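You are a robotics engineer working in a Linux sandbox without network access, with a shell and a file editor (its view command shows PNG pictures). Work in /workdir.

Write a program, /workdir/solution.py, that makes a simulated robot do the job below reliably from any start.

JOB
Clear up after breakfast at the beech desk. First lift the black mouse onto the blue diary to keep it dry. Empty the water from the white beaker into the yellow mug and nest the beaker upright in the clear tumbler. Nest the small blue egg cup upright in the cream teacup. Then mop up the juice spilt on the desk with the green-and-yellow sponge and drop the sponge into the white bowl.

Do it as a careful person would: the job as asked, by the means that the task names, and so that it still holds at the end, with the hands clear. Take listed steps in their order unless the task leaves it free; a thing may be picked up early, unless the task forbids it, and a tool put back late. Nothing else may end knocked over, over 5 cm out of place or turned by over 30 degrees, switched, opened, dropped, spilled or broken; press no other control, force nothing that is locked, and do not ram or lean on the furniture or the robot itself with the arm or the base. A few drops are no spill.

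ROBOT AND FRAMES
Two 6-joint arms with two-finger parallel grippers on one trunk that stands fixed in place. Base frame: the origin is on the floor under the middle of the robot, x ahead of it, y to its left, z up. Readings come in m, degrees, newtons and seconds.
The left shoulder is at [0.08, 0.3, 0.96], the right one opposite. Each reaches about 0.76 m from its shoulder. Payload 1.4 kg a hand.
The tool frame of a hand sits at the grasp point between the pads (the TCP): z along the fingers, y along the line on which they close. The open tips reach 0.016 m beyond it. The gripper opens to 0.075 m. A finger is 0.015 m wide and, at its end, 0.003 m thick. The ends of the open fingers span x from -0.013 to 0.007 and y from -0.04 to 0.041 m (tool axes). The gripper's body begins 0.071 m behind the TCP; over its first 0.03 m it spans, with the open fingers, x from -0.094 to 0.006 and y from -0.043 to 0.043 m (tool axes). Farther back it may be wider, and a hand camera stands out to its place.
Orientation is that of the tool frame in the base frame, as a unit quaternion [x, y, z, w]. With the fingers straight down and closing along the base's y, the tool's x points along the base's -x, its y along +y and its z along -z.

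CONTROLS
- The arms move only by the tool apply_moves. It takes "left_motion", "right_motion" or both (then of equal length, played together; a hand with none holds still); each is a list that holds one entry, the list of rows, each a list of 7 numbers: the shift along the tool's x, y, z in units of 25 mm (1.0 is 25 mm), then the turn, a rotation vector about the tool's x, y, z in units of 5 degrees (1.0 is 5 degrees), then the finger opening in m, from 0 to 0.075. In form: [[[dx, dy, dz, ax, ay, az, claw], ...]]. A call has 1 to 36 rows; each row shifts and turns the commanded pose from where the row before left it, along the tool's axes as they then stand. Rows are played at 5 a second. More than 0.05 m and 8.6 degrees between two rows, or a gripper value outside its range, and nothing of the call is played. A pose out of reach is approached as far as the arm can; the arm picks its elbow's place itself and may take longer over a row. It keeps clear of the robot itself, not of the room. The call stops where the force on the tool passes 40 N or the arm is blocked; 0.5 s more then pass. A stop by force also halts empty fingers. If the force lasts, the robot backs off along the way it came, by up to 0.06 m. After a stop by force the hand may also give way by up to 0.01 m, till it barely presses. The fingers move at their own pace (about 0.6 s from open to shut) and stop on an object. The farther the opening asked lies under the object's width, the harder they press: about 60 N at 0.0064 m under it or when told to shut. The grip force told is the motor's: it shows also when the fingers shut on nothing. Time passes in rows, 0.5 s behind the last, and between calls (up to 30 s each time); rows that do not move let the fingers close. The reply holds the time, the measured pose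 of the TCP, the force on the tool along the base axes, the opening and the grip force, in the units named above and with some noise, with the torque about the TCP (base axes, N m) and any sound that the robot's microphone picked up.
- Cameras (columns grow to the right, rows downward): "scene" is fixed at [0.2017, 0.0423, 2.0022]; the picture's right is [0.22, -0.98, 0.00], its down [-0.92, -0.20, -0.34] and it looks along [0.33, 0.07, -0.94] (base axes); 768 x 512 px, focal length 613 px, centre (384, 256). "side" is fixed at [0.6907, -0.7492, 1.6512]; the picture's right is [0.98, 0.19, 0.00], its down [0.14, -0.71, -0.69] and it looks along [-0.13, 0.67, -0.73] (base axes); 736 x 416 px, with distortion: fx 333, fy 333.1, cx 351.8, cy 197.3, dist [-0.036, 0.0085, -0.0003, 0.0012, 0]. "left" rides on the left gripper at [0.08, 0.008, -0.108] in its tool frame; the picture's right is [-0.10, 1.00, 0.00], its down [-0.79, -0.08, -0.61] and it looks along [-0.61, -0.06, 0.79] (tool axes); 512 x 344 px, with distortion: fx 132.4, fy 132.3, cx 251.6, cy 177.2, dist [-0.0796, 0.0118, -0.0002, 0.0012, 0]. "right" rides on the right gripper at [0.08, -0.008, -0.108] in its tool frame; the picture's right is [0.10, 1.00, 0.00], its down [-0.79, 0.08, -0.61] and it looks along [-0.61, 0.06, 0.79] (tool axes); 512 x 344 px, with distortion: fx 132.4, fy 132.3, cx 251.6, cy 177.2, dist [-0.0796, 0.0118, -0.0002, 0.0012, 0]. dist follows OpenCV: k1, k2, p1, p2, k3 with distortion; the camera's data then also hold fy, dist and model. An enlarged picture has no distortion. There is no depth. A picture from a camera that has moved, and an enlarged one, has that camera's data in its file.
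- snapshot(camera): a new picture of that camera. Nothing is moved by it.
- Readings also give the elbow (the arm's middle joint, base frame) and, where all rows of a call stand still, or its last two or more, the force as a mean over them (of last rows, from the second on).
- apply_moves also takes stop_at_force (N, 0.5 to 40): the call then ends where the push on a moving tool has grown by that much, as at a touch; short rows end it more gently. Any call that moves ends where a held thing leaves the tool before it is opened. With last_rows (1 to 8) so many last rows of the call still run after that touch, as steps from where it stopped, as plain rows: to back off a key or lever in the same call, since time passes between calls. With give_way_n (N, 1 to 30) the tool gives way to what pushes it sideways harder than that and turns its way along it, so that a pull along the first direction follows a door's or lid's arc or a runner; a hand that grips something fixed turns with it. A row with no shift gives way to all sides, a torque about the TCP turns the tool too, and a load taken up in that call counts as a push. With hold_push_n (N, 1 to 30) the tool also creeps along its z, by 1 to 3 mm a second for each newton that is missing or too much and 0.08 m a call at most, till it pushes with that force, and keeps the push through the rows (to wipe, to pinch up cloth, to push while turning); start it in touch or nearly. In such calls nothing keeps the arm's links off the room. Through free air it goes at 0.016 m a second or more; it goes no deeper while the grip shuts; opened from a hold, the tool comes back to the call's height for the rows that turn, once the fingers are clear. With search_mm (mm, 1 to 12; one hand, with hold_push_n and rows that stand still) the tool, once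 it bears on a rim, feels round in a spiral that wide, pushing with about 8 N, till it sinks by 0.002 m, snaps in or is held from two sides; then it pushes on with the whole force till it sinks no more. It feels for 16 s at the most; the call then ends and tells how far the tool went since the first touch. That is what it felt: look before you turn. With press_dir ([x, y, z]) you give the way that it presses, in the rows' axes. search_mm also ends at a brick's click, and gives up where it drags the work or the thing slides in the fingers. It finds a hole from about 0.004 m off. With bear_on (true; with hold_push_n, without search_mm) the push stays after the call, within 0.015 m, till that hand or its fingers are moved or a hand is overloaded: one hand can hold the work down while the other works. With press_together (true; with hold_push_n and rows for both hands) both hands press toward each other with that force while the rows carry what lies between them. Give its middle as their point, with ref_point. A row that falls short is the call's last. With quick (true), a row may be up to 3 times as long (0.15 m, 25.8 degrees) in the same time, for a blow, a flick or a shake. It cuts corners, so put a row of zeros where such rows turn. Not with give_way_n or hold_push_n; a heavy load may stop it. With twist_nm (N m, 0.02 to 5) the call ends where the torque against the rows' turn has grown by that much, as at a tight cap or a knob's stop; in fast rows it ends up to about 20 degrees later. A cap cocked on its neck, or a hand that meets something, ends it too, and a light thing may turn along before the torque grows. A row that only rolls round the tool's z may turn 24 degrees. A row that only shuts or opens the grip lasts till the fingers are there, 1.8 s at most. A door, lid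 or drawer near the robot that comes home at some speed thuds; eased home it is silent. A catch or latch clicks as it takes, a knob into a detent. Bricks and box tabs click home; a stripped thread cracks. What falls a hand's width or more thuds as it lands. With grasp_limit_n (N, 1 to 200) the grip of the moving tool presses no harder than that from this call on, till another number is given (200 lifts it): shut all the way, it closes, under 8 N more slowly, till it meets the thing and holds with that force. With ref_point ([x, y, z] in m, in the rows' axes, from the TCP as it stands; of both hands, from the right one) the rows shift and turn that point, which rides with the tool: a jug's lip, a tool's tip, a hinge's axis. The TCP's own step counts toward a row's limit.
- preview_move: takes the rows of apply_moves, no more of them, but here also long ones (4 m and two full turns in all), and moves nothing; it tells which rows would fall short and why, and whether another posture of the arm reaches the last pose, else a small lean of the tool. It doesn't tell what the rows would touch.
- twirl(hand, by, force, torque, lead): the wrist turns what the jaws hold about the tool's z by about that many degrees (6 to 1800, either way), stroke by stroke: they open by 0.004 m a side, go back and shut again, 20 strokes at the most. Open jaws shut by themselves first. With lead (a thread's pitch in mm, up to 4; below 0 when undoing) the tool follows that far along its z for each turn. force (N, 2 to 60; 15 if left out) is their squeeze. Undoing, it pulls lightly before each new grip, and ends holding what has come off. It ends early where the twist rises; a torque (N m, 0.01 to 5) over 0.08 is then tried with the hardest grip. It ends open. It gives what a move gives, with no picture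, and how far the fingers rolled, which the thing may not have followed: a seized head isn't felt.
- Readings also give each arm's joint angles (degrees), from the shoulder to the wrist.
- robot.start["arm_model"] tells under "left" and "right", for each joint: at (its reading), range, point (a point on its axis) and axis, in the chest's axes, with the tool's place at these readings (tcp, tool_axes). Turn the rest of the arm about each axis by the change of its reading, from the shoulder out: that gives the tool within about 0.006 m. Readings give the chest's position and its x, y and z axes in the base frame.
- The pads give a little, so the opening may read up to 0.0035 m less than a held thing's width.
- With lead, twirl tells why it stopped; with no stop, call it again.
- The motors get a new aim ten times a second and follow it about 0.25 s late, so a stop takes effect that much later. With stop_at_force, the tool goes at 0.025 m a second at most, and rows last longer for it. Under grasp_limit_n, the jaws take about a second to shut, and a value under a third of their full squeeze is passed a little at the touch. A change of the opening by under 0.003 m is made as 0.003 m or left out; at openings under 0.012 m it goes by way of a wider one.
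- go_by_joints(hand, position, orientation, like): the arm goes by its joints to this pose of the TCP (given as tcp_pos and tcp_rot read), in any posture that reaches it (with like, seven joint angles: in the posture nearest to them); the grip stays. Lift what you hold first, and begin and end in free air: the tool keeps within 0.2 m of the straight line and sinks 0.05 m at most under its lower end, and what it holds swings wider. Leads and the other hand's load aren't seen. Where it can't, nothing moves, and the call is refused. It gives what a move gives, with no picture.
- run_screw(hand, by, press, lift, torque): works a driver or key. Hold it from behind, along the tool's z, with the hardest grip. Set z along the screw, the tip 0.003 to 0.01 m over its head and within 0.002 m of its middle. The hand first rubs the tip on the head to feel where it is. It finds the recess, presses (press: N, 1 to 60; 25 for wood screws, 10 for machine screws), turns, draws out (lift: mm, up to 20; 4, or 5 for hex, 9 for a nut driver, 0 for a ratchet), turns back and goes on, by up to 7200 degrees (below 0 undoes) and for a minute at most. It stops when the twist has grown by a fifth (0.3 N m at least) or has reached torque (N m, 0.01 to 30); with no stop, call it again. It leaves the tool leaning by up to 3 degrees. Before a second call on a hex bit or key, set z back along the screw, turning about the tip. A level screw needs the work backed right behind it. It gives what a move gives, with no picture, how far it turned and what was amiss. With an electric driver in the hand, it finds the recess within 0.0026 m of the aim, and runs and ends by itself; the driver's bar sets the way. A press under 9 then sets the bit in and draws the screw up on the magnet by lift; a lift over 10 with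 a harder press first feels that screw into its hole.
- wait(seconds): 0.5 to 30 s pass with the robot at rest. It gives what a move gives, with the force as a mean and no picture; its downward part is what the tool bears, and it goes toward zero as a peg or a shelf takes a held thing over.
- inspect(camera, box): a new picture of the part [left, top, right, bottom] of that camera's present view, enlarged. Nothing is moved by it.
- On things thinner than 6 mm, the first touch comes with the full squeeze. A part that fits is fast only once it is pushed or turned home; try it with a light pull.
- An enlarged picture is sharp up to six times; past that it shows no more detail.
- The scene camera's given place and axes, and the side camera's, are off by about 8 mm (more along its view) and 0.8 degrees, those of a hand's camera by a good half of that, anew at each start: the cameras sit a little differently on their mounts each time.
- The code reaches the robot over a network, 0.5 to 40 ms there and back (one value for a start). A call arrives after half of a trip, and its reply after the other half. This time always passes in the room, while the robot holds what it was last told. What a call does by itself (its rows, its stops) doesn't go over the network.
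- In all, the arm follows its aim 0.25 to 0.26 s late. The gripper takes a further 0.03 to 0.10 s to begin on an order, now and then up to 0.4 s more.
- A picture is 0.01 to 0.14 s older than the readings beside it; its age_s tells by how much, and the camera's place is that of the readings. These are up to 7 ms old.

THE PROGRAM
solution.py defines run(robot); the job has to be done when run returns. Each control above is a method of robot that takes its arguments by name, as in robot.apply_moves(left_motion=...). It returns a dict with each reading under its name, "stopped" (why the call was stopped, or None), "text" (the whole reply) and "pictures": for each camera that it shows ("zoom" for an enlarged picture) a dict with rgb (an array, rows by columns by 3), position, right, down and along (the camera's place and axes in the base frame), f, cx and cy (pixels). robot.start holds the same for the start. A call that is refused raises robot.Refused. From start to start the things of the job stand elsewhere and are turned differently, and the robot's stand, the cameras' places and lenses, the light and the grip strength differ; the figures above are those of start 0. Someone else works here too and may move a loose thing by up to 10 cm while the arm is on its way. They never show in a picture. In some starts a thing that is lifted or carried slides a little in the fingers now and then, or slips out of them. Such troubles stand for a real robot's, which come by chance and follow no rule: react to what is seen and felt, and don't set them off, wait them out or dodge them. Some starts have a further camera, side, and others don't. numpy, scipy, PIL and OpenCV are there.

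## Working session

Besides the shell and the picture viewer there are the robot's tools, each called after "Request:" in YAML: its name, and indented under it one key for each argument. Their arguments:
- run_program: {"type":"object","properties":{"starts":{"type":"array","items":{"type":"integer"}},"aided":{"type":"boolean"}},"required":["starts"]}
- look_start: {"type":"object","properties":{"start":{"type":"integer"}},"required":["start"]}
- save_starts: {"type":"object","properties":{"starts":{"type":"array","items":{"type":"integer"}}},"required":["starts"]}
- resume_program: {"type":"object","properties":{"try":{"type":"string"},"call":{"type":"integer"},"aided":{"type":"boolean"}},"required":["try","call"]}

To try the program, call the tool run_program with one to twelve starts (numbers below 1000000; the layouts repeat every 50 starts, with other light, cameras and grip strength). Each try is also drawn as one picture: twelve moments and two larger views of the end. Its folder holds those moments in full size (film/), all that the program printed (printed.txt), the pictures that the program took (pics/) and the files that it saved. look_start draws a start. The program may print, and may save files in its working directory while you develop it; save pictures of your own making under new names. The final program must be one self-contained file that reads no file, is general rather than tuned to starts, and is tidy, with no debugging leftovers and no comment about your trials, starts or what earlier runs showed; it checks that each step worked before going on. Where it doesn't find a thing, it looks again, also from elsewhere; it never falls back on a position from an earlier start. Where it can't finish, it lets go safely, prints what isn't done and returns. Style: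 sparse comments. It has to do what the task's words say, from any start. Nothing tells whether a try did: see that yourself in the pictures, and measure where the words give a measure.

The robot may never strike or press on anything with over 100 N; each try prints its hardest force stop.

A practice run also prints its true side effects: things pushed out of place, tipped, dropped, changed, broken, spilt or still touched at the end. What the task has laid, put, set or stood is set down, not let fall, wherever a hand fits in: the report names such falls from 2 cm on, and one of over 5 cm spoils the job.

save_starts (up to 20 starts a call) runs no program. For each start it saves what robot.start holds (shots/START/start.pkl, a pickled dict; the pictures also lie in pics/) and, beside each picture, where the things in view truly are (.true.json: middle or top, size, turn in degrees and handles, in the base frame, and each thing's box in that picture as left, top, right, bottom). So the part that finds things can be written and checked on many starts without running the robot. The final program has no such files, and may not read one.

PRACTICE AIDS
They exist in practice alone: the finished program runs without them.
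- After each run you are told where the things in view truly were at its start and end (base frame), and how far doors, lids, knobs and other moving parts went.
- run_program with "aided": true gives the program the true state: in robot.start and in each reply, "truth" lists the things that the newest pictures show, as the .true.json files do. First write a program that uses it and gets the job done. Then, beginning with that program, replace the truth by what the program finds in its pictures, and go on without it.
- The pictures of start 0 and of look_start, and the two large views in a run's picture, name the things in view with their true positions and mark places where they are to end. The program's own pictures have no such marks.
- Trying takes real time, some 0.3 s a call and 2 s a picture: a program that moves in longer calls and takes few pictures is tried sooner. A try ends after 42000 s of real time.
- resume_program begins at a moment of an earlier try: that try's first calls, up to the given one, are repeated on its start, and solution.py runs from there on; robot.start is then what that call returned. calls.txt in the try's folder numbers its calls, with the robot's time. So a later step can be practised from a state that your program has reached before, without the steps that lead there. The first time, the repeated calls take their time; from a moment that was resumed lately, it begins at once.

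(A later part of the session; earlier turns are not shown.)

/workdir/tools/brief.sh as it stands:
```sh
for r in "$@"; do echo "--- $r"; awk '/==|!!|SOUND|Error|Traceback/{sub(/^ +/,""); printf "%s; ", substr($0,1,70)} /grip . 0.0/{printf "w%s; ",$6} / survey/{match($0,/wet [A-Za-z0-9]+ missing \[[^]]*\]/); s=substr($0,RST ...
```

Request:
run_program:
  starts: [62,10,134,61,0,66,71,131]
  aided: true

```text
start 62: the program ran to its end; ended at 371 s after 282 calls; force stops 0; side effects: egg cup broken; picture: runs/025_start62/film.png
truly, at the start (base frame, m): computer mouse middle [0.64, -0.36, 0.81], turned -90.0 degrees; diary middle [0.525, -0.487, 0.8], turned 2.0 degrees; tape water cup middle [0.577, 0.058, 0.835], turned 0.0 degrees; mug middle [0.514, -0.052, 0.837], turned -142.0 degrees; tumbler middle [0.57, 0.16, 0.836], turned -90.0 degrees; egg cup middle [0.533, -0.33, 0.821], turned 17.0 degrees; teacup middle [0.634, -0.209, 0.821], turned -112.0 degrees; sponge middle [0.676, 0.231, 0.806]; cereal bowl middle [0.535, 0.494, 0.824], turned -17.0 degrees; memory stick dock middle [0.76, 0.48, 0.802], turned -90.0 degrees; keyboard key y middle [0.768, 0.116, 0.817], slid to -0.0 (shut 0.0, open 0.002); amplifier middle [0.634, 0.59, 0.696], turned -90.0 degrees; keyboard key x middle [0.768, 0.096, 0.817], slid to -0.0 (shut 0.0, open 0.002); audio lead middle [0.726, -0.401, 0.792]; keyboard key a middle [0.791, 0.123, 0.817], slid to -0.0 (shut 0.0, open 0.002); keyboard key c middle [0.768, 0.077, 0.818], slid to -0.0 (shut 0.0, open 0.002)
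truly, at the end (base frame, m): computer mouse middle [0.536, -0.488, 0.83], turned -90.0 degrees; diary middle [0.525, -0.487, 0.8], turned 5.0 degrees; tape water cup middle [0.574, 0.161, 0.847], turned -6.0 degrees; mug middle [0.514, -0.052, 0.837], turned -142.0 degrees; tumbler middle [0.57, 0.16, 0.836], turned -90.0 degrees; egg cup middle [4.35, -151.499, -60.031], turned -86.0 degrees; teacup middle [0.634, -0.209, 0.821], turned -112.0 degrees; sponge middle [0.536, 0.495, 0.83]; cereal bowl middle [0.535, 0.494, 0.824], turned -17.0 degrees; audio lead middle [0.726, -0.401, 0.792]
truly, parts that move: keyboard key y slides from 0 (shut) to 2 (open) mm: -0 at the start, -0 to -0 on the way, -0 at the end; keyboard key x slides from 0 (shut) to 2 (open) mm: -0 at the start, -0 to -0 on the way, -0 at the end; keyboard key a slides from 0 (shut) to 2 (open) mm: -0 at the start, -0 to -0 on the way, -0 at the end; keyboard key c slides from 0 (shut) to 2 (open) mm: -0 at the start, -0 to -0 on the way, -0 at the end; keyboard key s slides from 0 (shut) to 2 (open) mm: -0 at the start, -0 to -0 on the way, -0 at the end; keyboard space key slides from 0 (shut) to 2 (open) mm: -0 at the start, -0 to -0 on the way, -0 at the end; keyboard key v slides from 0 (shut) to 2 (open) mm: -0 at the start, -0 to -0 on the way, -0 at the end; keyboard minus key slides from 0 (shut) to 2 (open) mm: -0 at the start, -0 to -0 on the way, -0 at the end
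Not done: the egg cup is not on or in the teacup (the egg cup is not to be seen)
sim 371 real 4718

start 10: the program ran to its end; ended at 304 s after 218 calls; force stops 0; side effects: none; picture: runs/025_start10/film.png
truly, at the start (base frame, m): computer mouse middle [0.691, -0.345, 0.81], turned 30.0 degrees; diary middle [0.575, -0.487, 0.8], turned 2.0 degrees; tape water cup middle [0.705, 0.05, 0.835], turned -30.0 degrees; mug middle [0.652, -0.075, 0.837], turned 100.0 degrees; tumbler middle [0.602, 0.077, 0.836], turned -87.0 degrees; egg cup middle [0.555, -0.353, 0.821], turned 141.0 degrees; teacup middle [0.59, -0.212, 0.821], turned -90.0 degrees; sponge middle [0.733, 0.309, 0.806]; cereal bowl middle [0.571, 0.45, 0.824], turned 176.0 degrees; audio lead middle [0.776, -0.401, 0.792]; keyboard minus key middle [0.801, -0.233, 0.82], slid to -0.0 (shut 0.0, open 0.002); keyboard plus key middle [0.801, -0.193, 0.82], slid to -0.0 (shut 0.0, open 0.002); keyboard right key middle [0.829, -0.233, 0.82], slid to -0.0 (shut 0.0, open 0.002)
truly, at the end (base frame, m): computer mouse middle [0.581, -0.488, 0.83], turned 89.0 degrees; diary middle [0.575, -0.487, 0.8], turned 4.0 degrees; tape water cup middle [0.604, 0.081, 0.847], turned -13.0 degrees; mug middle [0.652, -0.075, 0.837], turned 100.0 degrees; tumbler middle [0.602, 0.077, 0.836], turned -87.0 degrees; egg cup middle [0.59, -0.2, 0.828], turned 155.0 degrees; teacup middle [0.59, -0.211, 0.821], turned -90.0 degrees; sponge middle [0.571, 0.451, 0.83]; cereal bowl middle [0.571, 0.45, 0.824], turned 176.0 degrees
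truly, parts that move: keyboard minus key slides from 0 (shut) to 2 (open) mm: -0 at the start, -0 to -0 on the way, -0 at the end; keyboard plus key slides from 0 (shut) to 2 (open) mm: -0 at the start, -0 to -0 on the way, -0 at the end; keyboard right key slides from 0 (shut) to 2 (open) mm: -0 at the start, -0 to -0 on the way, -0 at the end; keyboard key y slides from 0 (shut) to 2 (open) mm: -0 at the start, -0 to -0 on the way, -0 at the end; keyboard key x slides from 0 (shut) to 2 (open) mm: -0 at the start, -0 to -0 on the way, -0 at the end; keyboard key a slides from 0 (shut) to 2 (open) mm: -0 at the start, -0 to -0 on the way, -0 at the end; keyboard key c slides from 0 (shut) to 2 (open) mm: -0 at the start, -0 to -0 on the way, -0 at the end; keyboard space key slides from 0 (shut) to 2 (open) mm: -0 at the start, -0 to -0 on the way, -0 at the end
All done.
sim 303 real 3714

start 134: the program ran to its end; ended at 253 s after 174 calls; force stops 0; side effects: none; picture: runs/025_start134/film.png
truly, at the start (base frame, m): computer mouse middle [0.678, -0.324, 0.81], turned -89.0 degrees; diary middle [0.575, -0.437, 0.8], turned 2.0 degrees; tape water cup middle [0.715, 0.11, 0.835], turned 110.0 degrees; mug middle [0.579, -0.008, 0.837], turned 114.0 degrees; tumbler middle [0.596, 0.185, 0.836], turned 13.0 degrees; egg cup middle [0.674, -0.237, 0.821], turned -89.0 degrees; teacup middle [0.557, -0.166, 0.821], turned 7.0 degrees; sponge middle [0.709, 0.371, 0.806]; cereal bowl middle [0.646, 0.607, 0.824], turned 124.0 degrees; audio lead middle [0.776, -0.351, 0.792]; keyboard minus key middle [0.801, -0.183, 0.82], slid to -0.0 (shut 0.0, open 0.002); keyboard plus key middle [0.801, -0.143, 0.82], slid to -0.0 (shut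 0.0, open 0.002); keyboard key y middle [0.818, 0.166, 0.817], slid to -0.0 (shut 0.0, open 0.002)
truly, at the end (base frame, m): computer mouse middle [0.588, -0.438, 0.83], turned -84.0 degrees; diary middle [0.575, -0.437, 0.8], turned 6.0 degrees; tape water cup middle [0.599, 0.185, 0.847], turned 91.0 degrees; mug middle [0.579, -0.008, 0.837], turned 114.0 degrees; tumbler middle [0.596, 0.185, 0.836], turned 13.0 degrees; egg cup middle [0.545, -0.167, 0.828], turned -77.0 degrees; teacup middle [0.557, -0.165, 0.821], turned 7.0 degrees; sponge middle [0.648, 0.607, 0.83]; cereal bowl middle [0.646, 0.607, 0.824], turned 124.0 degrees
truly, parts that move: keyboard minus key slides from 0 (shut) to 2 (open) mm: -0 at the start, -0 to -0 on the way, -0 at the end; keyboard plus key slides from 0 (shut) to 2 (open) mm: -0 at the start, -0 to -0 on the way, -0 at the end; keyboard key y slides from 0 (shut) to 2 (open) mm: -0 at the start, -0 to -0 on the way, -0 at the end; keyboard key x slides from 0 (shut) to 2 (open) mm: -0 at the start, -0 to -0 on the way, -0 at the end; keyboard key c slides from 0 (shut) to 2 (open) mm: -0 at the start, -0 to -0 on the way, -0 at the end; keyboard space key slides from 0 (shut) to 2 (open) mm: -0 at the start, -0 to -0 on the way, -0 at the end; keyboard key a slides from 0 (shut) to 2 (open) mm: -0 at the start, -0 to -0 on the way, -0 at the end; keyboard key s slides from 0 (shut) to 2 (open) mm: -0 at the start, -0 to -0 on the way, -0 at the end
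All done.
sim 253 real 3607

start 61: the program ran to its end; ended at 301 s after 239 calls; force stops 0; side effects: none; picture: runs/025_start61/film.png
truly, at the start (base frame, m): computer mouse middle [0.644, -0.311, 0.81], turned 172.0 degrees; diary middle [0.525, -0.487, 0.8], turned 2.0 degrees; tape water cup middle [0.616, 0.013, 0.835], turned -41.0 degrees; mug middle [0.509, -0.01, 0.837], turned 93.0 degrees; tumbler middle [0.515, 0.147, 0.836], turned 81.0 degrees; egg cup middle [0.552, -0.304, 0.821], turned -28.0 degrees; teacup middle [0.609, -0.136, 0.821], turned -11.0 degrees; sponge middle [0.65, 0.239, 0.806]; cereal bowl middle [0.53, 0.525, 0.824], turned -76.0 degrees; audio lead middle [0.726, -0.401, 0.792]; keyboard minus key middle [0.751, -0.233, 0.82], slid to -0.0 (shut 0.0, open 0.002); keyboard plus key middle [0.751, -0.193, 0.82], slid to -0.0 (shut 0.0, open 0.002); keyboard right key middle [0.779, -0.233, 0.82], slid to -0.0 (shut 0.0, open 0.002); keyboard left key middle [0.779, -0.193, 0.82], slid to -0.0 (shut 0.0, open 0.002); memory stick dock middle [0.76, 0.48, 0.802], turned -90.0 degrees; keyboard key y middle [0.768, 0.116, 0.817], slid to -0.0 (shut 0.0, open 0.002)
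truly, at the end (base frame, m): computer mouse middle [0.537, -0.489, 0.83], turned 89.0 degrees; diary middle [0.525, -0.487, 0.8], turned 8.0 degrees; tape water cup middle [0.519, 0.147, 0.847], turned -38.0 degrees; mug middle [0.509, -0.01, 0.837], turned 93.0 degrees; tumbler middle [0.515, 0.147, 0.836], turned 81.0 degrees; egg cup middle [0.597, -0.134, 0.828], turned -13.0 degrees; teacup middle [0.609, -0.136, 0.821], turned -12.0 degrees; sponge middle [0.531, 0.523, 0.83]; cereal bowl middle [0.53, 0.525, 0.824], turned -75.0 degrees
truly, parts that move: keyboard minus key slides from 0 (shut) to 2 (open) mm: -0 at the start, -0 to -0 on the way, -0 at the end; keyboard plus key slides from 0 (shut) to 2 (open) mm: -0 at the start, -0 to -0 on the way, -0 at the end; keyboard right key slides from 0 (shut) to 2 (open) mm: -0 at the start, -0 to -0 on the way, -0 at the end; keyboard left key slides from 0 (shut) to 2 (open) mm: -0 at the start, -0 to -0 on the way, -0 at the end; keyboard key y slides from 0 (shut) to 2 (open) mm: -0 at the start, -0 to -0 on the way, -0 at the end; keyboard down key slides from 0 (shut) to 2 (open) mm: -0 at the start, -0 to -0 on the way, -0 at the end; keyboard up key slides from 0 (shut) to 2 (open) mm: -0 at the start, -0 to -0 on the way, -0 at the end; keyboard key x slides from 0 (shut) to 2 (open) mm: -0 at the start, -0 to -0 on the way, -0 at the end
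All done.
sim 300 real 3923

start 0: the program ran to its end; ended at 246 s after 201 calls; force stops 0; side effects: none; picture: runs/025_start0/film.png
truly, at the start (base frame, m): computer mouse middle [0.678, -0.3, 0.81], turned 85.0 degrees; diary middle [0.575, -0.437, 0.8], turned 2.0 degrees; tape water cup middle [0.577, 0.125, 0.835], turned -91.0 degrees; mug middle [0.588, -0.018, 0.837], turned -29.0 degrees; tumbler middle [0.696, 0.198, 0.836], turned -40.0 degrees; egg cup middle [0.543, -0.268, 0.821], turned 97.0 degrees; teacup middle [0.631, -0.166, 0.821], turned -174.0 degrees; sponge middle [0.731, 0.357, 0.806]; cereal bowl middle [0.598, 0.549, 0.824], turned -69.0 degrees; audio lead middle [0.776, -0.351, 0.792]; keyboard minus key middle [0.801, -0.183, 0.82], slid to -0.0 (shut 0.0, open 0.002); keyboard plus key middle [0.801, -0.143, 0.82], slid to -0.0 (shut 0.0, open 0.002); keyboard key y middle [0.818, 0.166, 0.817], slid to -0.0 (shut 0.0, open 0.002)
truly, at the end (base frame, m): computer mouse middle [0.585, -0.438, 0.83], turned 89.0 degrees; diary middle [0.575, -0.437, 0.8], turned 6.0 degrees; tape water cup middle [0.7, 0.198, 0.847], turned -79.0 degrees; mug middle [0.588, -0.018, 0.837], turned -29.0 degrees; tumbler middle [0.696, 0.198, 0.836], turned -39.0 degrees; egg cup middle [0.642, -0.165, 0.828], turned 105.0 degrees; teacup middle [0.631, -0.166, 0.821], turned -174.0 degrees; sponge middle [0.599, 0.549, 0.83]; cereal bowl middle [0.598, 0.549, 0.824], turned -69.0 degrees
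truly, parts that move: keyboard minus key slides from 0 (shut) to 2 (open) mm: -0 at the start, -0 to -0 on the way, -0 at the end; keyboard plus key slides from 0 (shut) to 2 (open) mm: -0 at the start, -0 to -0 on the way, -0 at the end; keyboard key y slides from 0 (shut) to 2 (open) mm: -0 at the start, -0 to -0 on the way, -0 at the end; keyboard key x slides from 0 (shut) to 2 (open) mm: -0 at the start, -0 to -0 on the way, -0 at the end; keyboard key c slides from 0 (shut) to 2 (open) mm: -0 at the start, -0 to -0 on the way, -0 at the end; keyboard space key slides from 0 (shut) to 2 (open) mm: -0 at the start, -0 to -0 on the way, -0 at the end; keyboard key a slides from 0 (shut) to 2 (open) mm: -0 at the start, -0 to -0 on the way, -0 at the end; keyboard key s slides from 0 (shut) to 2 (open) mm: -0 at the start, -0 to -0 on the way, -0 at the end
All done.
sim 246 real 3553

start 66: the program ran to its end; ended at 231 s after 191 calls; force stops 0; side effects: none; picture: runs/025_start66/film.png
truly, at the start (base frame, m): computer mouse middle [0.625, -0.346, 0.81], turned 70.0 degrees; diary middle [0.525, -0.487, 0.8], turned 2.0 degrees; tape water cup middle [0.575, 0.162, 0.835], turned -79.0 degrees; mug middle [0.547, -0.052, 0.837], turned -10.0 degrees; tumbler middle [0.544, 0.065, 0.836], turned 8.0 degrees; egg cup middle [0.501, -0.284, 0.821], turned -117.0 degrees; teacup middle [0.614, -0.21, 0.821], turned -179.0 degrees; sponge middle [0.703, 0.247, 0.806]; cereal bowl middle [0.634, 0.484, 0.824], turned -93.0 degrees; audio lead middle [0.726, -0.401, 0.792]; keyboard minus key middle [0.751, -0.233, 0.82], slid to -0.0 (shut 0.0, open 0.002); keyboard plus key middle [0.751, -0.193, 0.82], slid to -0.0 (shut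 0.0, open 0.002); keyboard right key middle [0.779, -0.233, 0.82], slid to -0.0 (shut 0.0, open 0.002); keyboard left key middle [0.779, -0.193, 0.82], slid to -0.0 (shut 0.0, open 0.002); memory stick dock middle [0.76, 0.48, 0.802], turned -90.0 degrees; keyboard down key middle [0.807, -0.233, 0.82], slid to -0.0 (shut 0.0, open 0.002)
truly, at the end (base frame, m): computer mouse middle [0.536, -0.486, 0.83], turned 89.0 degrees; diary middle [0.525, -0.487, 0.8], turned 2.0 degrees; tape water cup middle [0.547, 0.064, 0.847], turned -88.0 degrees; mug middle [0.547, -0.052, 0.837], turned -10.0 degrees; tumbler middle [0.544, 0.065, 0.836], turned 8.0 degrees; egg cup middle [0.626, -0.21, 0.828], turned -108.0 degrees; teacup middle [0.614, -0.21, 0.821], turned -179.0 degrees; sponge middle [0.635, 0.485, 0.83]; cereal bowl middle [0.634, 0.484, 0.824], turned -93.0 degrees
truly, parts that move: keyboard minus key slides from 0 (shut) to 2 (open) mm: -0 at the start, -0 to -0 on the way, -0 at the end; keyboard plus key slides from 0 (shut) to 2 (open) mm: -0 at the start, -0 to -0 on the way, -0 at the end; keyboard right key slides from 0 (shut) to 2 (open) mm: -0 at the start, -0 to -0 on the way, -0 at the end; keyboard left key slides from 0 (shut) to 2 (open) mm: -0 at the start, -0 to -0 on the way, -0 at the end; keyboard down key slides from 0 (shut) to 2 (open) mm: -0 at the start, -0 to -0 on the way, -0 at the end; keyboard up key slides from 0 (shut) to 2 (open) mm: -0 at the start, -0 to -0 on the way, -0 at the end; keyboard key y slides from 0 (shut) to 2 (open) mm: -0 at the start, -0 to -0 on the way, -0 at the end; keyboard key x slides from 0 (shut) to 2 (open) mm: -0 at the start, -0 to -0 on the way, -0 at the end
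All done.
sim 230 real 3437

start 71: the program ran to its end; ended at 265 s after 212 calls; force stops 0; side effects: none; picture: runs/025_start71/film.png
truly, at the start (base frame, m): computer mouse middle [0.608, -0.302, 0.81], turned 36.0 degrees; diary middle [0.525, -0.437, 0.8], turned 2.0 degrees; tape water cup middle [0.598, 0.116, 0.835], turned 84.0 degrees; mug middle [0.563, -0.022, 0.837], turned -7.0 degrees; tumbler middle [0.499, 0.162, 0.836], turned -161.0 degrees; egg cup middle [0.505, -0.259, 0.821], turned -98.0 degrees; teacup middle [0.55, -0.149, 0.821], turned 163.0 degrees; sponge middle [0.675, 0.342, 0.806]; cereal bowl middle [0.561, 0.471, 0.824], turned 88.0 degrees; audio lead middle [0.726, -0.351, 0.792]; keyboard minus key middle [0.751, -0.183, 0.82], slid to -0.0 (shut 0.0, open 0.002); keyboard plus key middle [0.751, -0.143, 0.82], slid to -0.0 (shut 0.0, open 0.002); keyboard key y middle [0.768, 0.166, 0.817], slid to -0.0 (shut 0.0, open 0.002); keyboard right key middle [0.779, -0.183, 0.82], slid to -0.0 (shut 0.0, open 0.002); keyboard key x middle [0.768, 0.146, 0.817], slid to -0.0 (shut 0.0, open 0.002); keyboard space key middle [0.743, 0.082, 0.818], slid to -0.0 (shut 0.0, open 0.002)
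truly, at the end (base frame, m): computer mouse middle [0.536, -0.438, 0.83], turned 89.0 degrees; diary middle [0.525, -0.437, 0.8], turned 7.0 degrees; tape water cup middle [0.582, 0.221, 0.847], turned 71.0 degrees; mug middle [0.563, -0.022, 0.837], turned -7.0 degrees; tumbler middle [0.579, 0.221, 0.836], turned -162.0 degrees; egg cup middle [0.561, -0.152, 0.828], turned -85.0 degrees; teacup middle [0.55, -0.149, 0.821], turned 163.0 degrees; sponge middle [0.563, 0.472, 0.83]; cereal bowl middle [0.561, 0.471, 0.824], turned 88.0 degrees
truly, parts that move: keyboard minus key slides from 0 (shut) to 2 (open) mm: -0 at the start, -0 to -0 on the way, -0 at the end; keyboard plus key slides from 0 (shut) to 2 (open) mm: -0 at the start, -0 to -0 on the way, -0 at the end; keyboard key y slides from 0 (shut) to 2 (open) mm: -0 at the start, -0 to -0 on the way, -0 at the end; keyboard right key slides from 0 (shut) to 2 (open) mm: -0 at the start, -0 to -0 on the way, -0 at the end; keyboard key x slides from 0 (shut) to 2 (open) mm: -0 at the start, -0 to -0 on the way, -0 at the end; keyboard space key slides from 0 (shut) to 2 (open) mm: -0 at the start, -0 to -0 on the way, -0 at the end; keyboard left key slides from 0 (shut) to 2 (open) mm: -0 at the start, -0 to -0 on the way, -0 at the end; keyboard down key slides from 0 (shut) to 2 (open) mm: -0 at the start, -0 to -0 on the way, -0 at the end
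All done.
sim 265 real 3819

start 131: the program ran to its end; ended at 295 s after 272 calls; force stops 0; side effects: none; picture: runs/025_start131/film.png
truly, at the start (base frame, m): computer mouse middle [0.684, -0.289, 0.81], turned 76.0 degrees; diary middle [0.575, -0.437, 0.8], turned 2.0 degrees; tape water cup middle [0.683, 0.144, 0.835], turned -6.0 degrees; mug middle [0.676, -0.009, 0.837], turned -106.0 degrees; tumbler middle [0.567, 0.127, 0.836], turned -62.0 degrees; egg cup middle [0.53, -0.278, 0.821], turned -89.0 degrees; teacup middle [0.656, -0.161, 0.821], turned -137.0 degrees; sponge middle [0.698, 0.268, 0.806]; cereal bowl middle [0.587, 0.565, 0.824], turned 173.0 degrees; audio lead middle [0.776, -0.351, 0.792]; keyboard minus key middle [0.801, -0.183, 0.82], slid to -0.0 (shut 0.0, open 0.002); keyboard plus key middle [0.801, -0.143, 0.82], slid to -0.0 (shut 0.0, open 0.002); keyboard key y middle [0.818, 0.166, 0.817], slid to -0.0 (shut 0.0, open 0.002)
truly, at the end (base frame, m): computer mouse middle [0.59, -0.436, 0.83], turned 86.0 degrees; diary middle [0.575, -0.437, 0.8], turned 3.0 degrees; tape water cup middle [0.569, 0.127, 0.847], turned 35.0 degrees; mug middle [0.676, -0.009, 0.837], turned -106.0 degrees; tumbler middle [0.567, 0.127, 0.836], turned -62.0 degrees; egg cup middle [0.664, -0.152, 0.828], turned -80.0 degrees; teacup middle [0.656, -0.161, 0.821], turned -137.0 degrees; sponge middle [0.59, 0.567, 0.831]; cereal bowl middle [0.587, 0.565, 0.824], turned 173.0 degrees
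truly, parts that move: keyboard minus key slides from 0 (shut) to 2 (open) mm: -0 at the start, -0 to -0 on the way, -0 at the end; keyboard plus key slides from 0 (shut) to 2 (open) mm: -0 at the start, -0 to -0 on the way, -0 at the end; keyboard key y slides from 0 (shut) to 2 (open) mm: -0 at the start, -0 to -0 on the way, -0 at the end; keyboard key x slides from 0 (shut) to 2 (open) mm: -0 at the start, -0 to -0 on the way, -0 at the end; keyboard key c slides from 0 (shut) to 2 (open) mm: -0 at the start, -0 to -0 on the way, -0 at the end; keyboard space key slides from 0 (shut) to 2 (open) mm: -0 at the start, -0 to -0 on the way, -0 at the end; keyboard key a slides from 0 (shut) to 2 (open) mm: -0 at the start, -0 to -0 on the way, -0 at the end; keyboard key s slides from 0 (shut) to 2 (open) mm: -0 at the start, -0 to -0 on the way, -0 at the end
All done.
sim 294 real 3882
```

```bash
cd /workdir && ls runs/025_start62 runs/025_start62/film && sh tools/brief.sh runs/025_start62 | head -120
```

```text
runs/025_start62:
calls.txt
film
film.png
log.txt
look002.jpg
look003.jpg
look004.jpg
look005.jpg
look006.jpg
look007.jpg
look008.jpg
look009.jpg
look010.jpg
look011.jpg
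look012.jpg
look014.jpg
look015.jpg
look016.jpg
look017.jpg
look018.jpg
look019.jpg
look020.jpg
look021.jpg
look022.jpg
look023.jpg
look024.jpg
look025.jpg
look027.jpg
look028.jpg
look029.jpg
look030.jpg
look031.jpg
look032.jpg
look034.jpg
look035.jpg
look036.jpg
look037.jpg
look038.jpg
look039.jpg
look042.jpg
look043.jpg
look044.jpg
look045.jpg
look046.jpg
look047.jpg
look048.jpg
look049.jpg
look050.jpg
look051.jpg
look053.jpg
look054.jpg
look056.jpg
look057.jpg
look058.jpg
look059.jpg
look061.jpg
look062.jpg
look064.jpg
look065.jpg
look066.jpg
moves.pkl
pics
pics.pkl
printed.txt
solution.py
survey001.jpg
survey013.jpg
survey026.jpg
survey033.jpg
survey040.jpg
survey041.jpg
survey052.jpg
survey055.jpg
survey060.jpg
survey063.jpg
survey067.jpg

runs/025_start62/film:
00_0s.png
01_24s.png
02_47s.png
03_68s.png
04_96s.png
05_118s.png
06_151s.png
07_197s.png
08_233s.png
09_283s.png
10_329s.png
11_371s.png
--- runs/025_start62
[s001 wet 845]
24.2 grasp right mouse; w64.7; 38.3 put right diary; [s013 wet 845]
53.7 grasp left beaker; w63.2; 70.0 pour left ; 102.1 put left tumbler; [s026 wet 845]
118.2 grasp right egg cup; w47.2; 134.7 set_aside right ; 134.7 put right spot; 138.5 !! Trouble the right hand was stopped: stopped in row 9 (right h; [s033 wet 845 missing ['egg cup']]
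205.0 !! Trouble the egg cup is not to be seen; [s040 wet 845 missing ['egg cup']]
[s041 wet 845 missing ['egg cup']]
205.0 grasp left sponge; w41.3; 224.7 mop left ; 224.7 wipe left ; 224.7 strokes 845 [512.6 280.7] 3; [s052 wet 14 missing ['egg cup', 'sponge']]
268.9 wipe left ; 268.9 strokes 14 [485.1 334.3] 1; [s055 wet 0 missing ['egg cup', 'sponge']]
286.6 wipe left ; 286.6 strokes 43 [590.9  93.6] 3; [s060 wet 0 missing ['egg cup', 'sponge']]
328.8 wipe left ; 328.8 strokes 19 [615.8   3.8] 1; [s063 wet 0 missing ['egg cup', 'sponge']]
352.5 put left bowl; [s067 wet 0 missing ['egg cup']]
```

View /workdir/runs/025_start62/film.png

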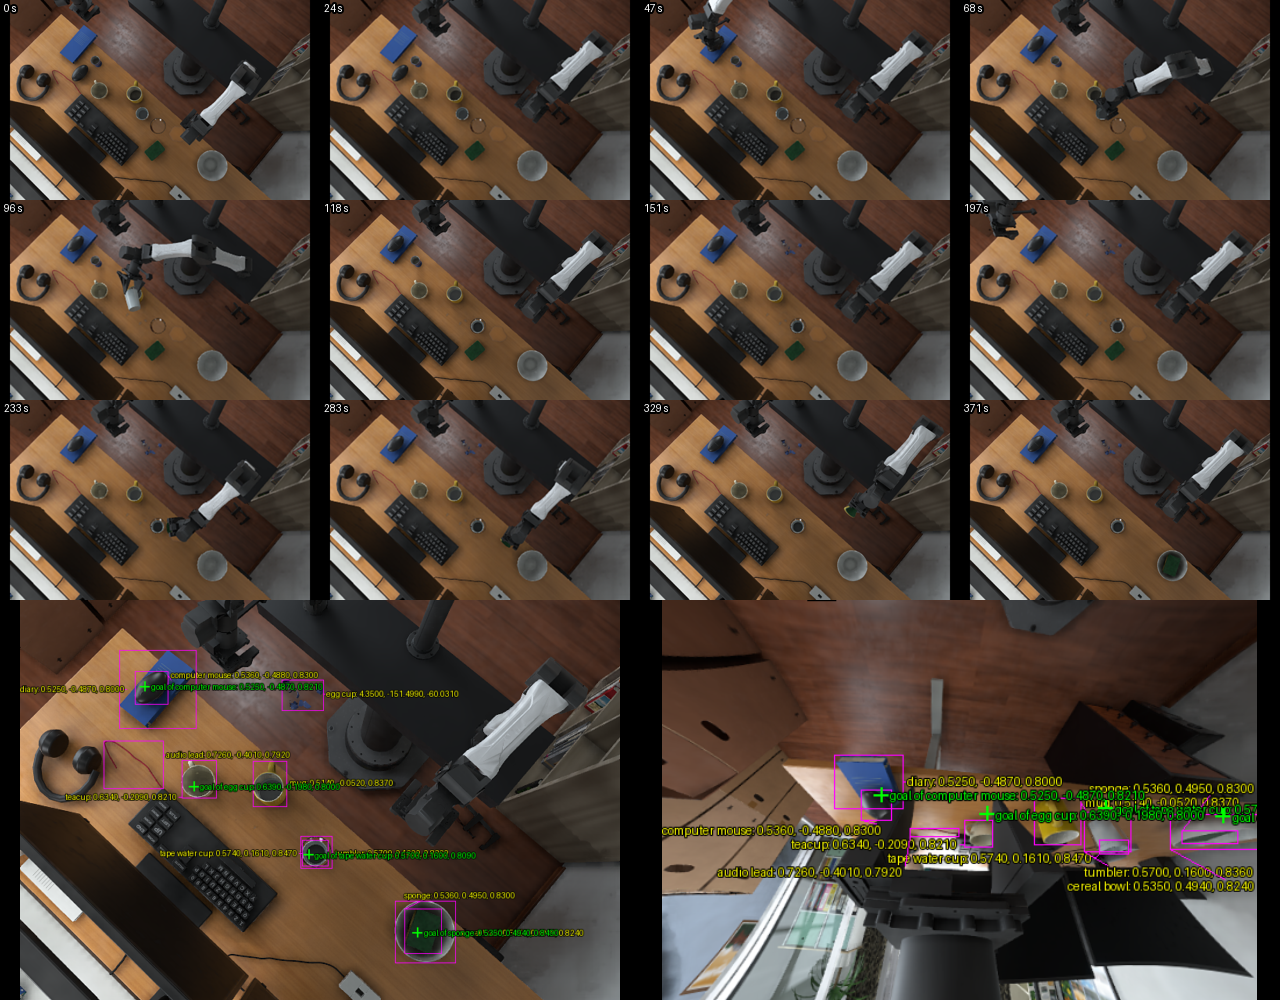

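```bash
cd /workdir && awk '$1>=116 && $1<=150' runs/025_start62/log.txt | cut -c1-260 | head -120; grep -n "" runs/025_start62/calls.txt | sed -n 95,135p | cut -c1-200
```

```text
 118.2   move l 3 [300. 300. 960.] [-0. 15.  0.] err [2.6 0.8 1.3] 0.5 F [ 2.5 -0.9  1.6]
 118.2 survey026 ['beaker', 'mouse'] wet 845 missing [] dia(503,-474,4) bow(519,508) tea(619,-186) mug(510,-29) tum(553,174) bea(560,169) egg(512,-317) mou(510,-467,15) spo(659,244,172)
 118.2 easiest egg cup 0.3 grip right
 118.2 == grasp right egg cup
 123.0   move r 2 [ 512.3 -317.1  930. ] [-2.2 40.   0. ] err [0.7 0.4 0.6] 0.2 F [-5.8  0.7 -1.4]
 123.0 look027 r d[ 2.1  2.8 -1.3] r[0.  0.2 0.3] f[0.2 0.4] egg:0.90/48 mou:0.58/80 tea:0.89/29 mug:0.97/31 dia:0.75/44
 124.2   move r 1 [ 512.5 -316.7  897.5] [-2.2 40.  -0. ] err [-0.2 -0.2  1.3] 0.1 F [0.8 0.9 3.4]
 124.2 look028 r d[0.7 0.5 0.1] r[-0.1 -0.1 -0.1] f[0.1 0.3] egg:0.79/48 mou:0.47/72 tea:0.82/25 mug:0.96/27 dia:0.84/51
 125.7   move r 1 [ 512.6 -316.3  874.5] [-2.2 40.  -0. ] err [ 1.3 -2.8  1.2] 0.3 F [0.6 1.  2.3]
 125.7 look029 r d[0.2 0.2 0.3] r[-0.  -0.1 -0.1] f[0.2 0.4] egg:0.98/52 mou:0.55/67 tea:0.79/24 mug:1.00/23 dia:0.78/57
 126.9   move r 1 [ 512.8 -316.   874.5] [-2.2 40.  -0. ] err [0.3 0.9 0.5] 0.1 F [-2.  -0.6 -0.1]
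 126.9 look030 r d[ 0.2 -1.8 -0.2] r[-0.1  0.  -0.3] f[0.3 0.9] egg:0.96/50 mou:0.47/68 tea:0.74/23 mug:1.00/24 dia:0.85/58
 128.7   move r 1 [ 513.1 -315.   842.5] [-2.2 40.  -0. ] err [0.5 1.1 0.5] 0.1 F [0.1 0.2 1.8]
 128.7 look031 r d[ 0.9  0.  -1. ] r[ 0.1 -0.6  0.1] f[-0.6  0.2] egg:0.82/51 mou:0.66/56 tea:0.57/21 mug:0.99/23 dia:0.58/51
 132.5   grip r 0.0 -> 47.2 F 16.2
 134.7   move r 1 [ 514.9 -315.8  872.9] [-2.1 40.6  0.2] err [-3.7 -0.7 -3.8] 1.0 F [ 1.6 -0.1 -2.4]
 134.7 look032 r d[-0.9  0.4 -1.2] r[0.1 0.4 0.4] held[ 2.  -0.6 76.5][ 0.2 -7.  -0. ] w44.5 egg:0.40/36 egg:1.00/43 mou:0.57/65 tea:0.75/25 mug:1.00/27 dia:0.77/60
 134.7 == set_aside right 
 134.7 == put right spot
 138.5 !! Trouble the right hand was stopped: stopped in row 9 (right hand): the held thing left the tool; the commanded pose is now the measured one
 138.5   move r 2 [ 522.7 -122.9  990. ] [18.1 33.6  0.4] err [ -73.8 -142.8    3.2] 15.9 F [ 1.1 -0.1 -0.9]
 140.7   grip r 75.0 -> 74.5 F 0.0
 142.6   move r 3 [ 300. -300.  960.] [-0. 15.  0.] err [-1.3 -1.2 -0.3] 0.5 F [3.9 0.  2. ]
 142.6 survey033 ['beaker', 'mouse'] wet 845 missing ['egg cup'] dia(503,-474,4) bow(519,508) tea(619,-186) mug(510,-29) tum(553,174) bea(560,169) mou(510,-467,15) spo(659,244,172)
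 147.9   move l 3 [ 560.  300. 1030.] [ 0. 38.  0.] err [ 3.1  2.6 -0.6] 0.4 F [ 0.7 -0.9 -0.3]
 147.9 look034 l d[ 0.7 -1.9  2.8] r[-0.4 -0.  -0.1] bea:0.78/61 bow:1.00/45 spo:0.92/37 tum:0.71/90
95:95 118.5 s inspect
96:96 123.0 s apply_moves
97:97 123.0 s inspect
98:98 124.2 s apply_moves
99:99 124.2 s inspect
100:100 125.7 s apply_moves
101:101 125.7 s inspect
102:102 126.9 s apply_moves
103:103 127.0 s inspect
104:104 128.7 s apply_moves
105:105 128.7 s inspect
106:106 129.8 s apply_moves
107:107 132.5 s apply_moves
108:108 134.7 s apply_moves
109:109 134.7 s inspect
110:110 138.5 s apply_moves
111:111 139.4 s apply_moves
112:112 140.7 s apply_moves
113:113 142.6 s apply_moves
114:114 142.7 s snapshot
115:115 142.7 s inspect
116:116 142.7 s inspect
117:117 142.8 s inspect
118:118 142.8 s inspect
119:119 142.8 s inspect
120:120 142.8 s inspect
121:121 142.9 s inspect
122:122 147.9 s apply_moves
123:123 147.9 s inspect
124:124 151.4 s apply_moves
125:125 154.5 s apply_moves
126:126 154.5 s inspect
127:127 157.9 s apply_moves
128:128 163.5 s apply_moves
129:129 163.5 s inspect
130:130 169.7 s apply_moves
131:131 174.7 s apply_moves
132:132 174.7 s inspect
133:133 180.2 s apply_moves
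134:134 185.2 s apply_moves
135:135 185.2 s inspect
```

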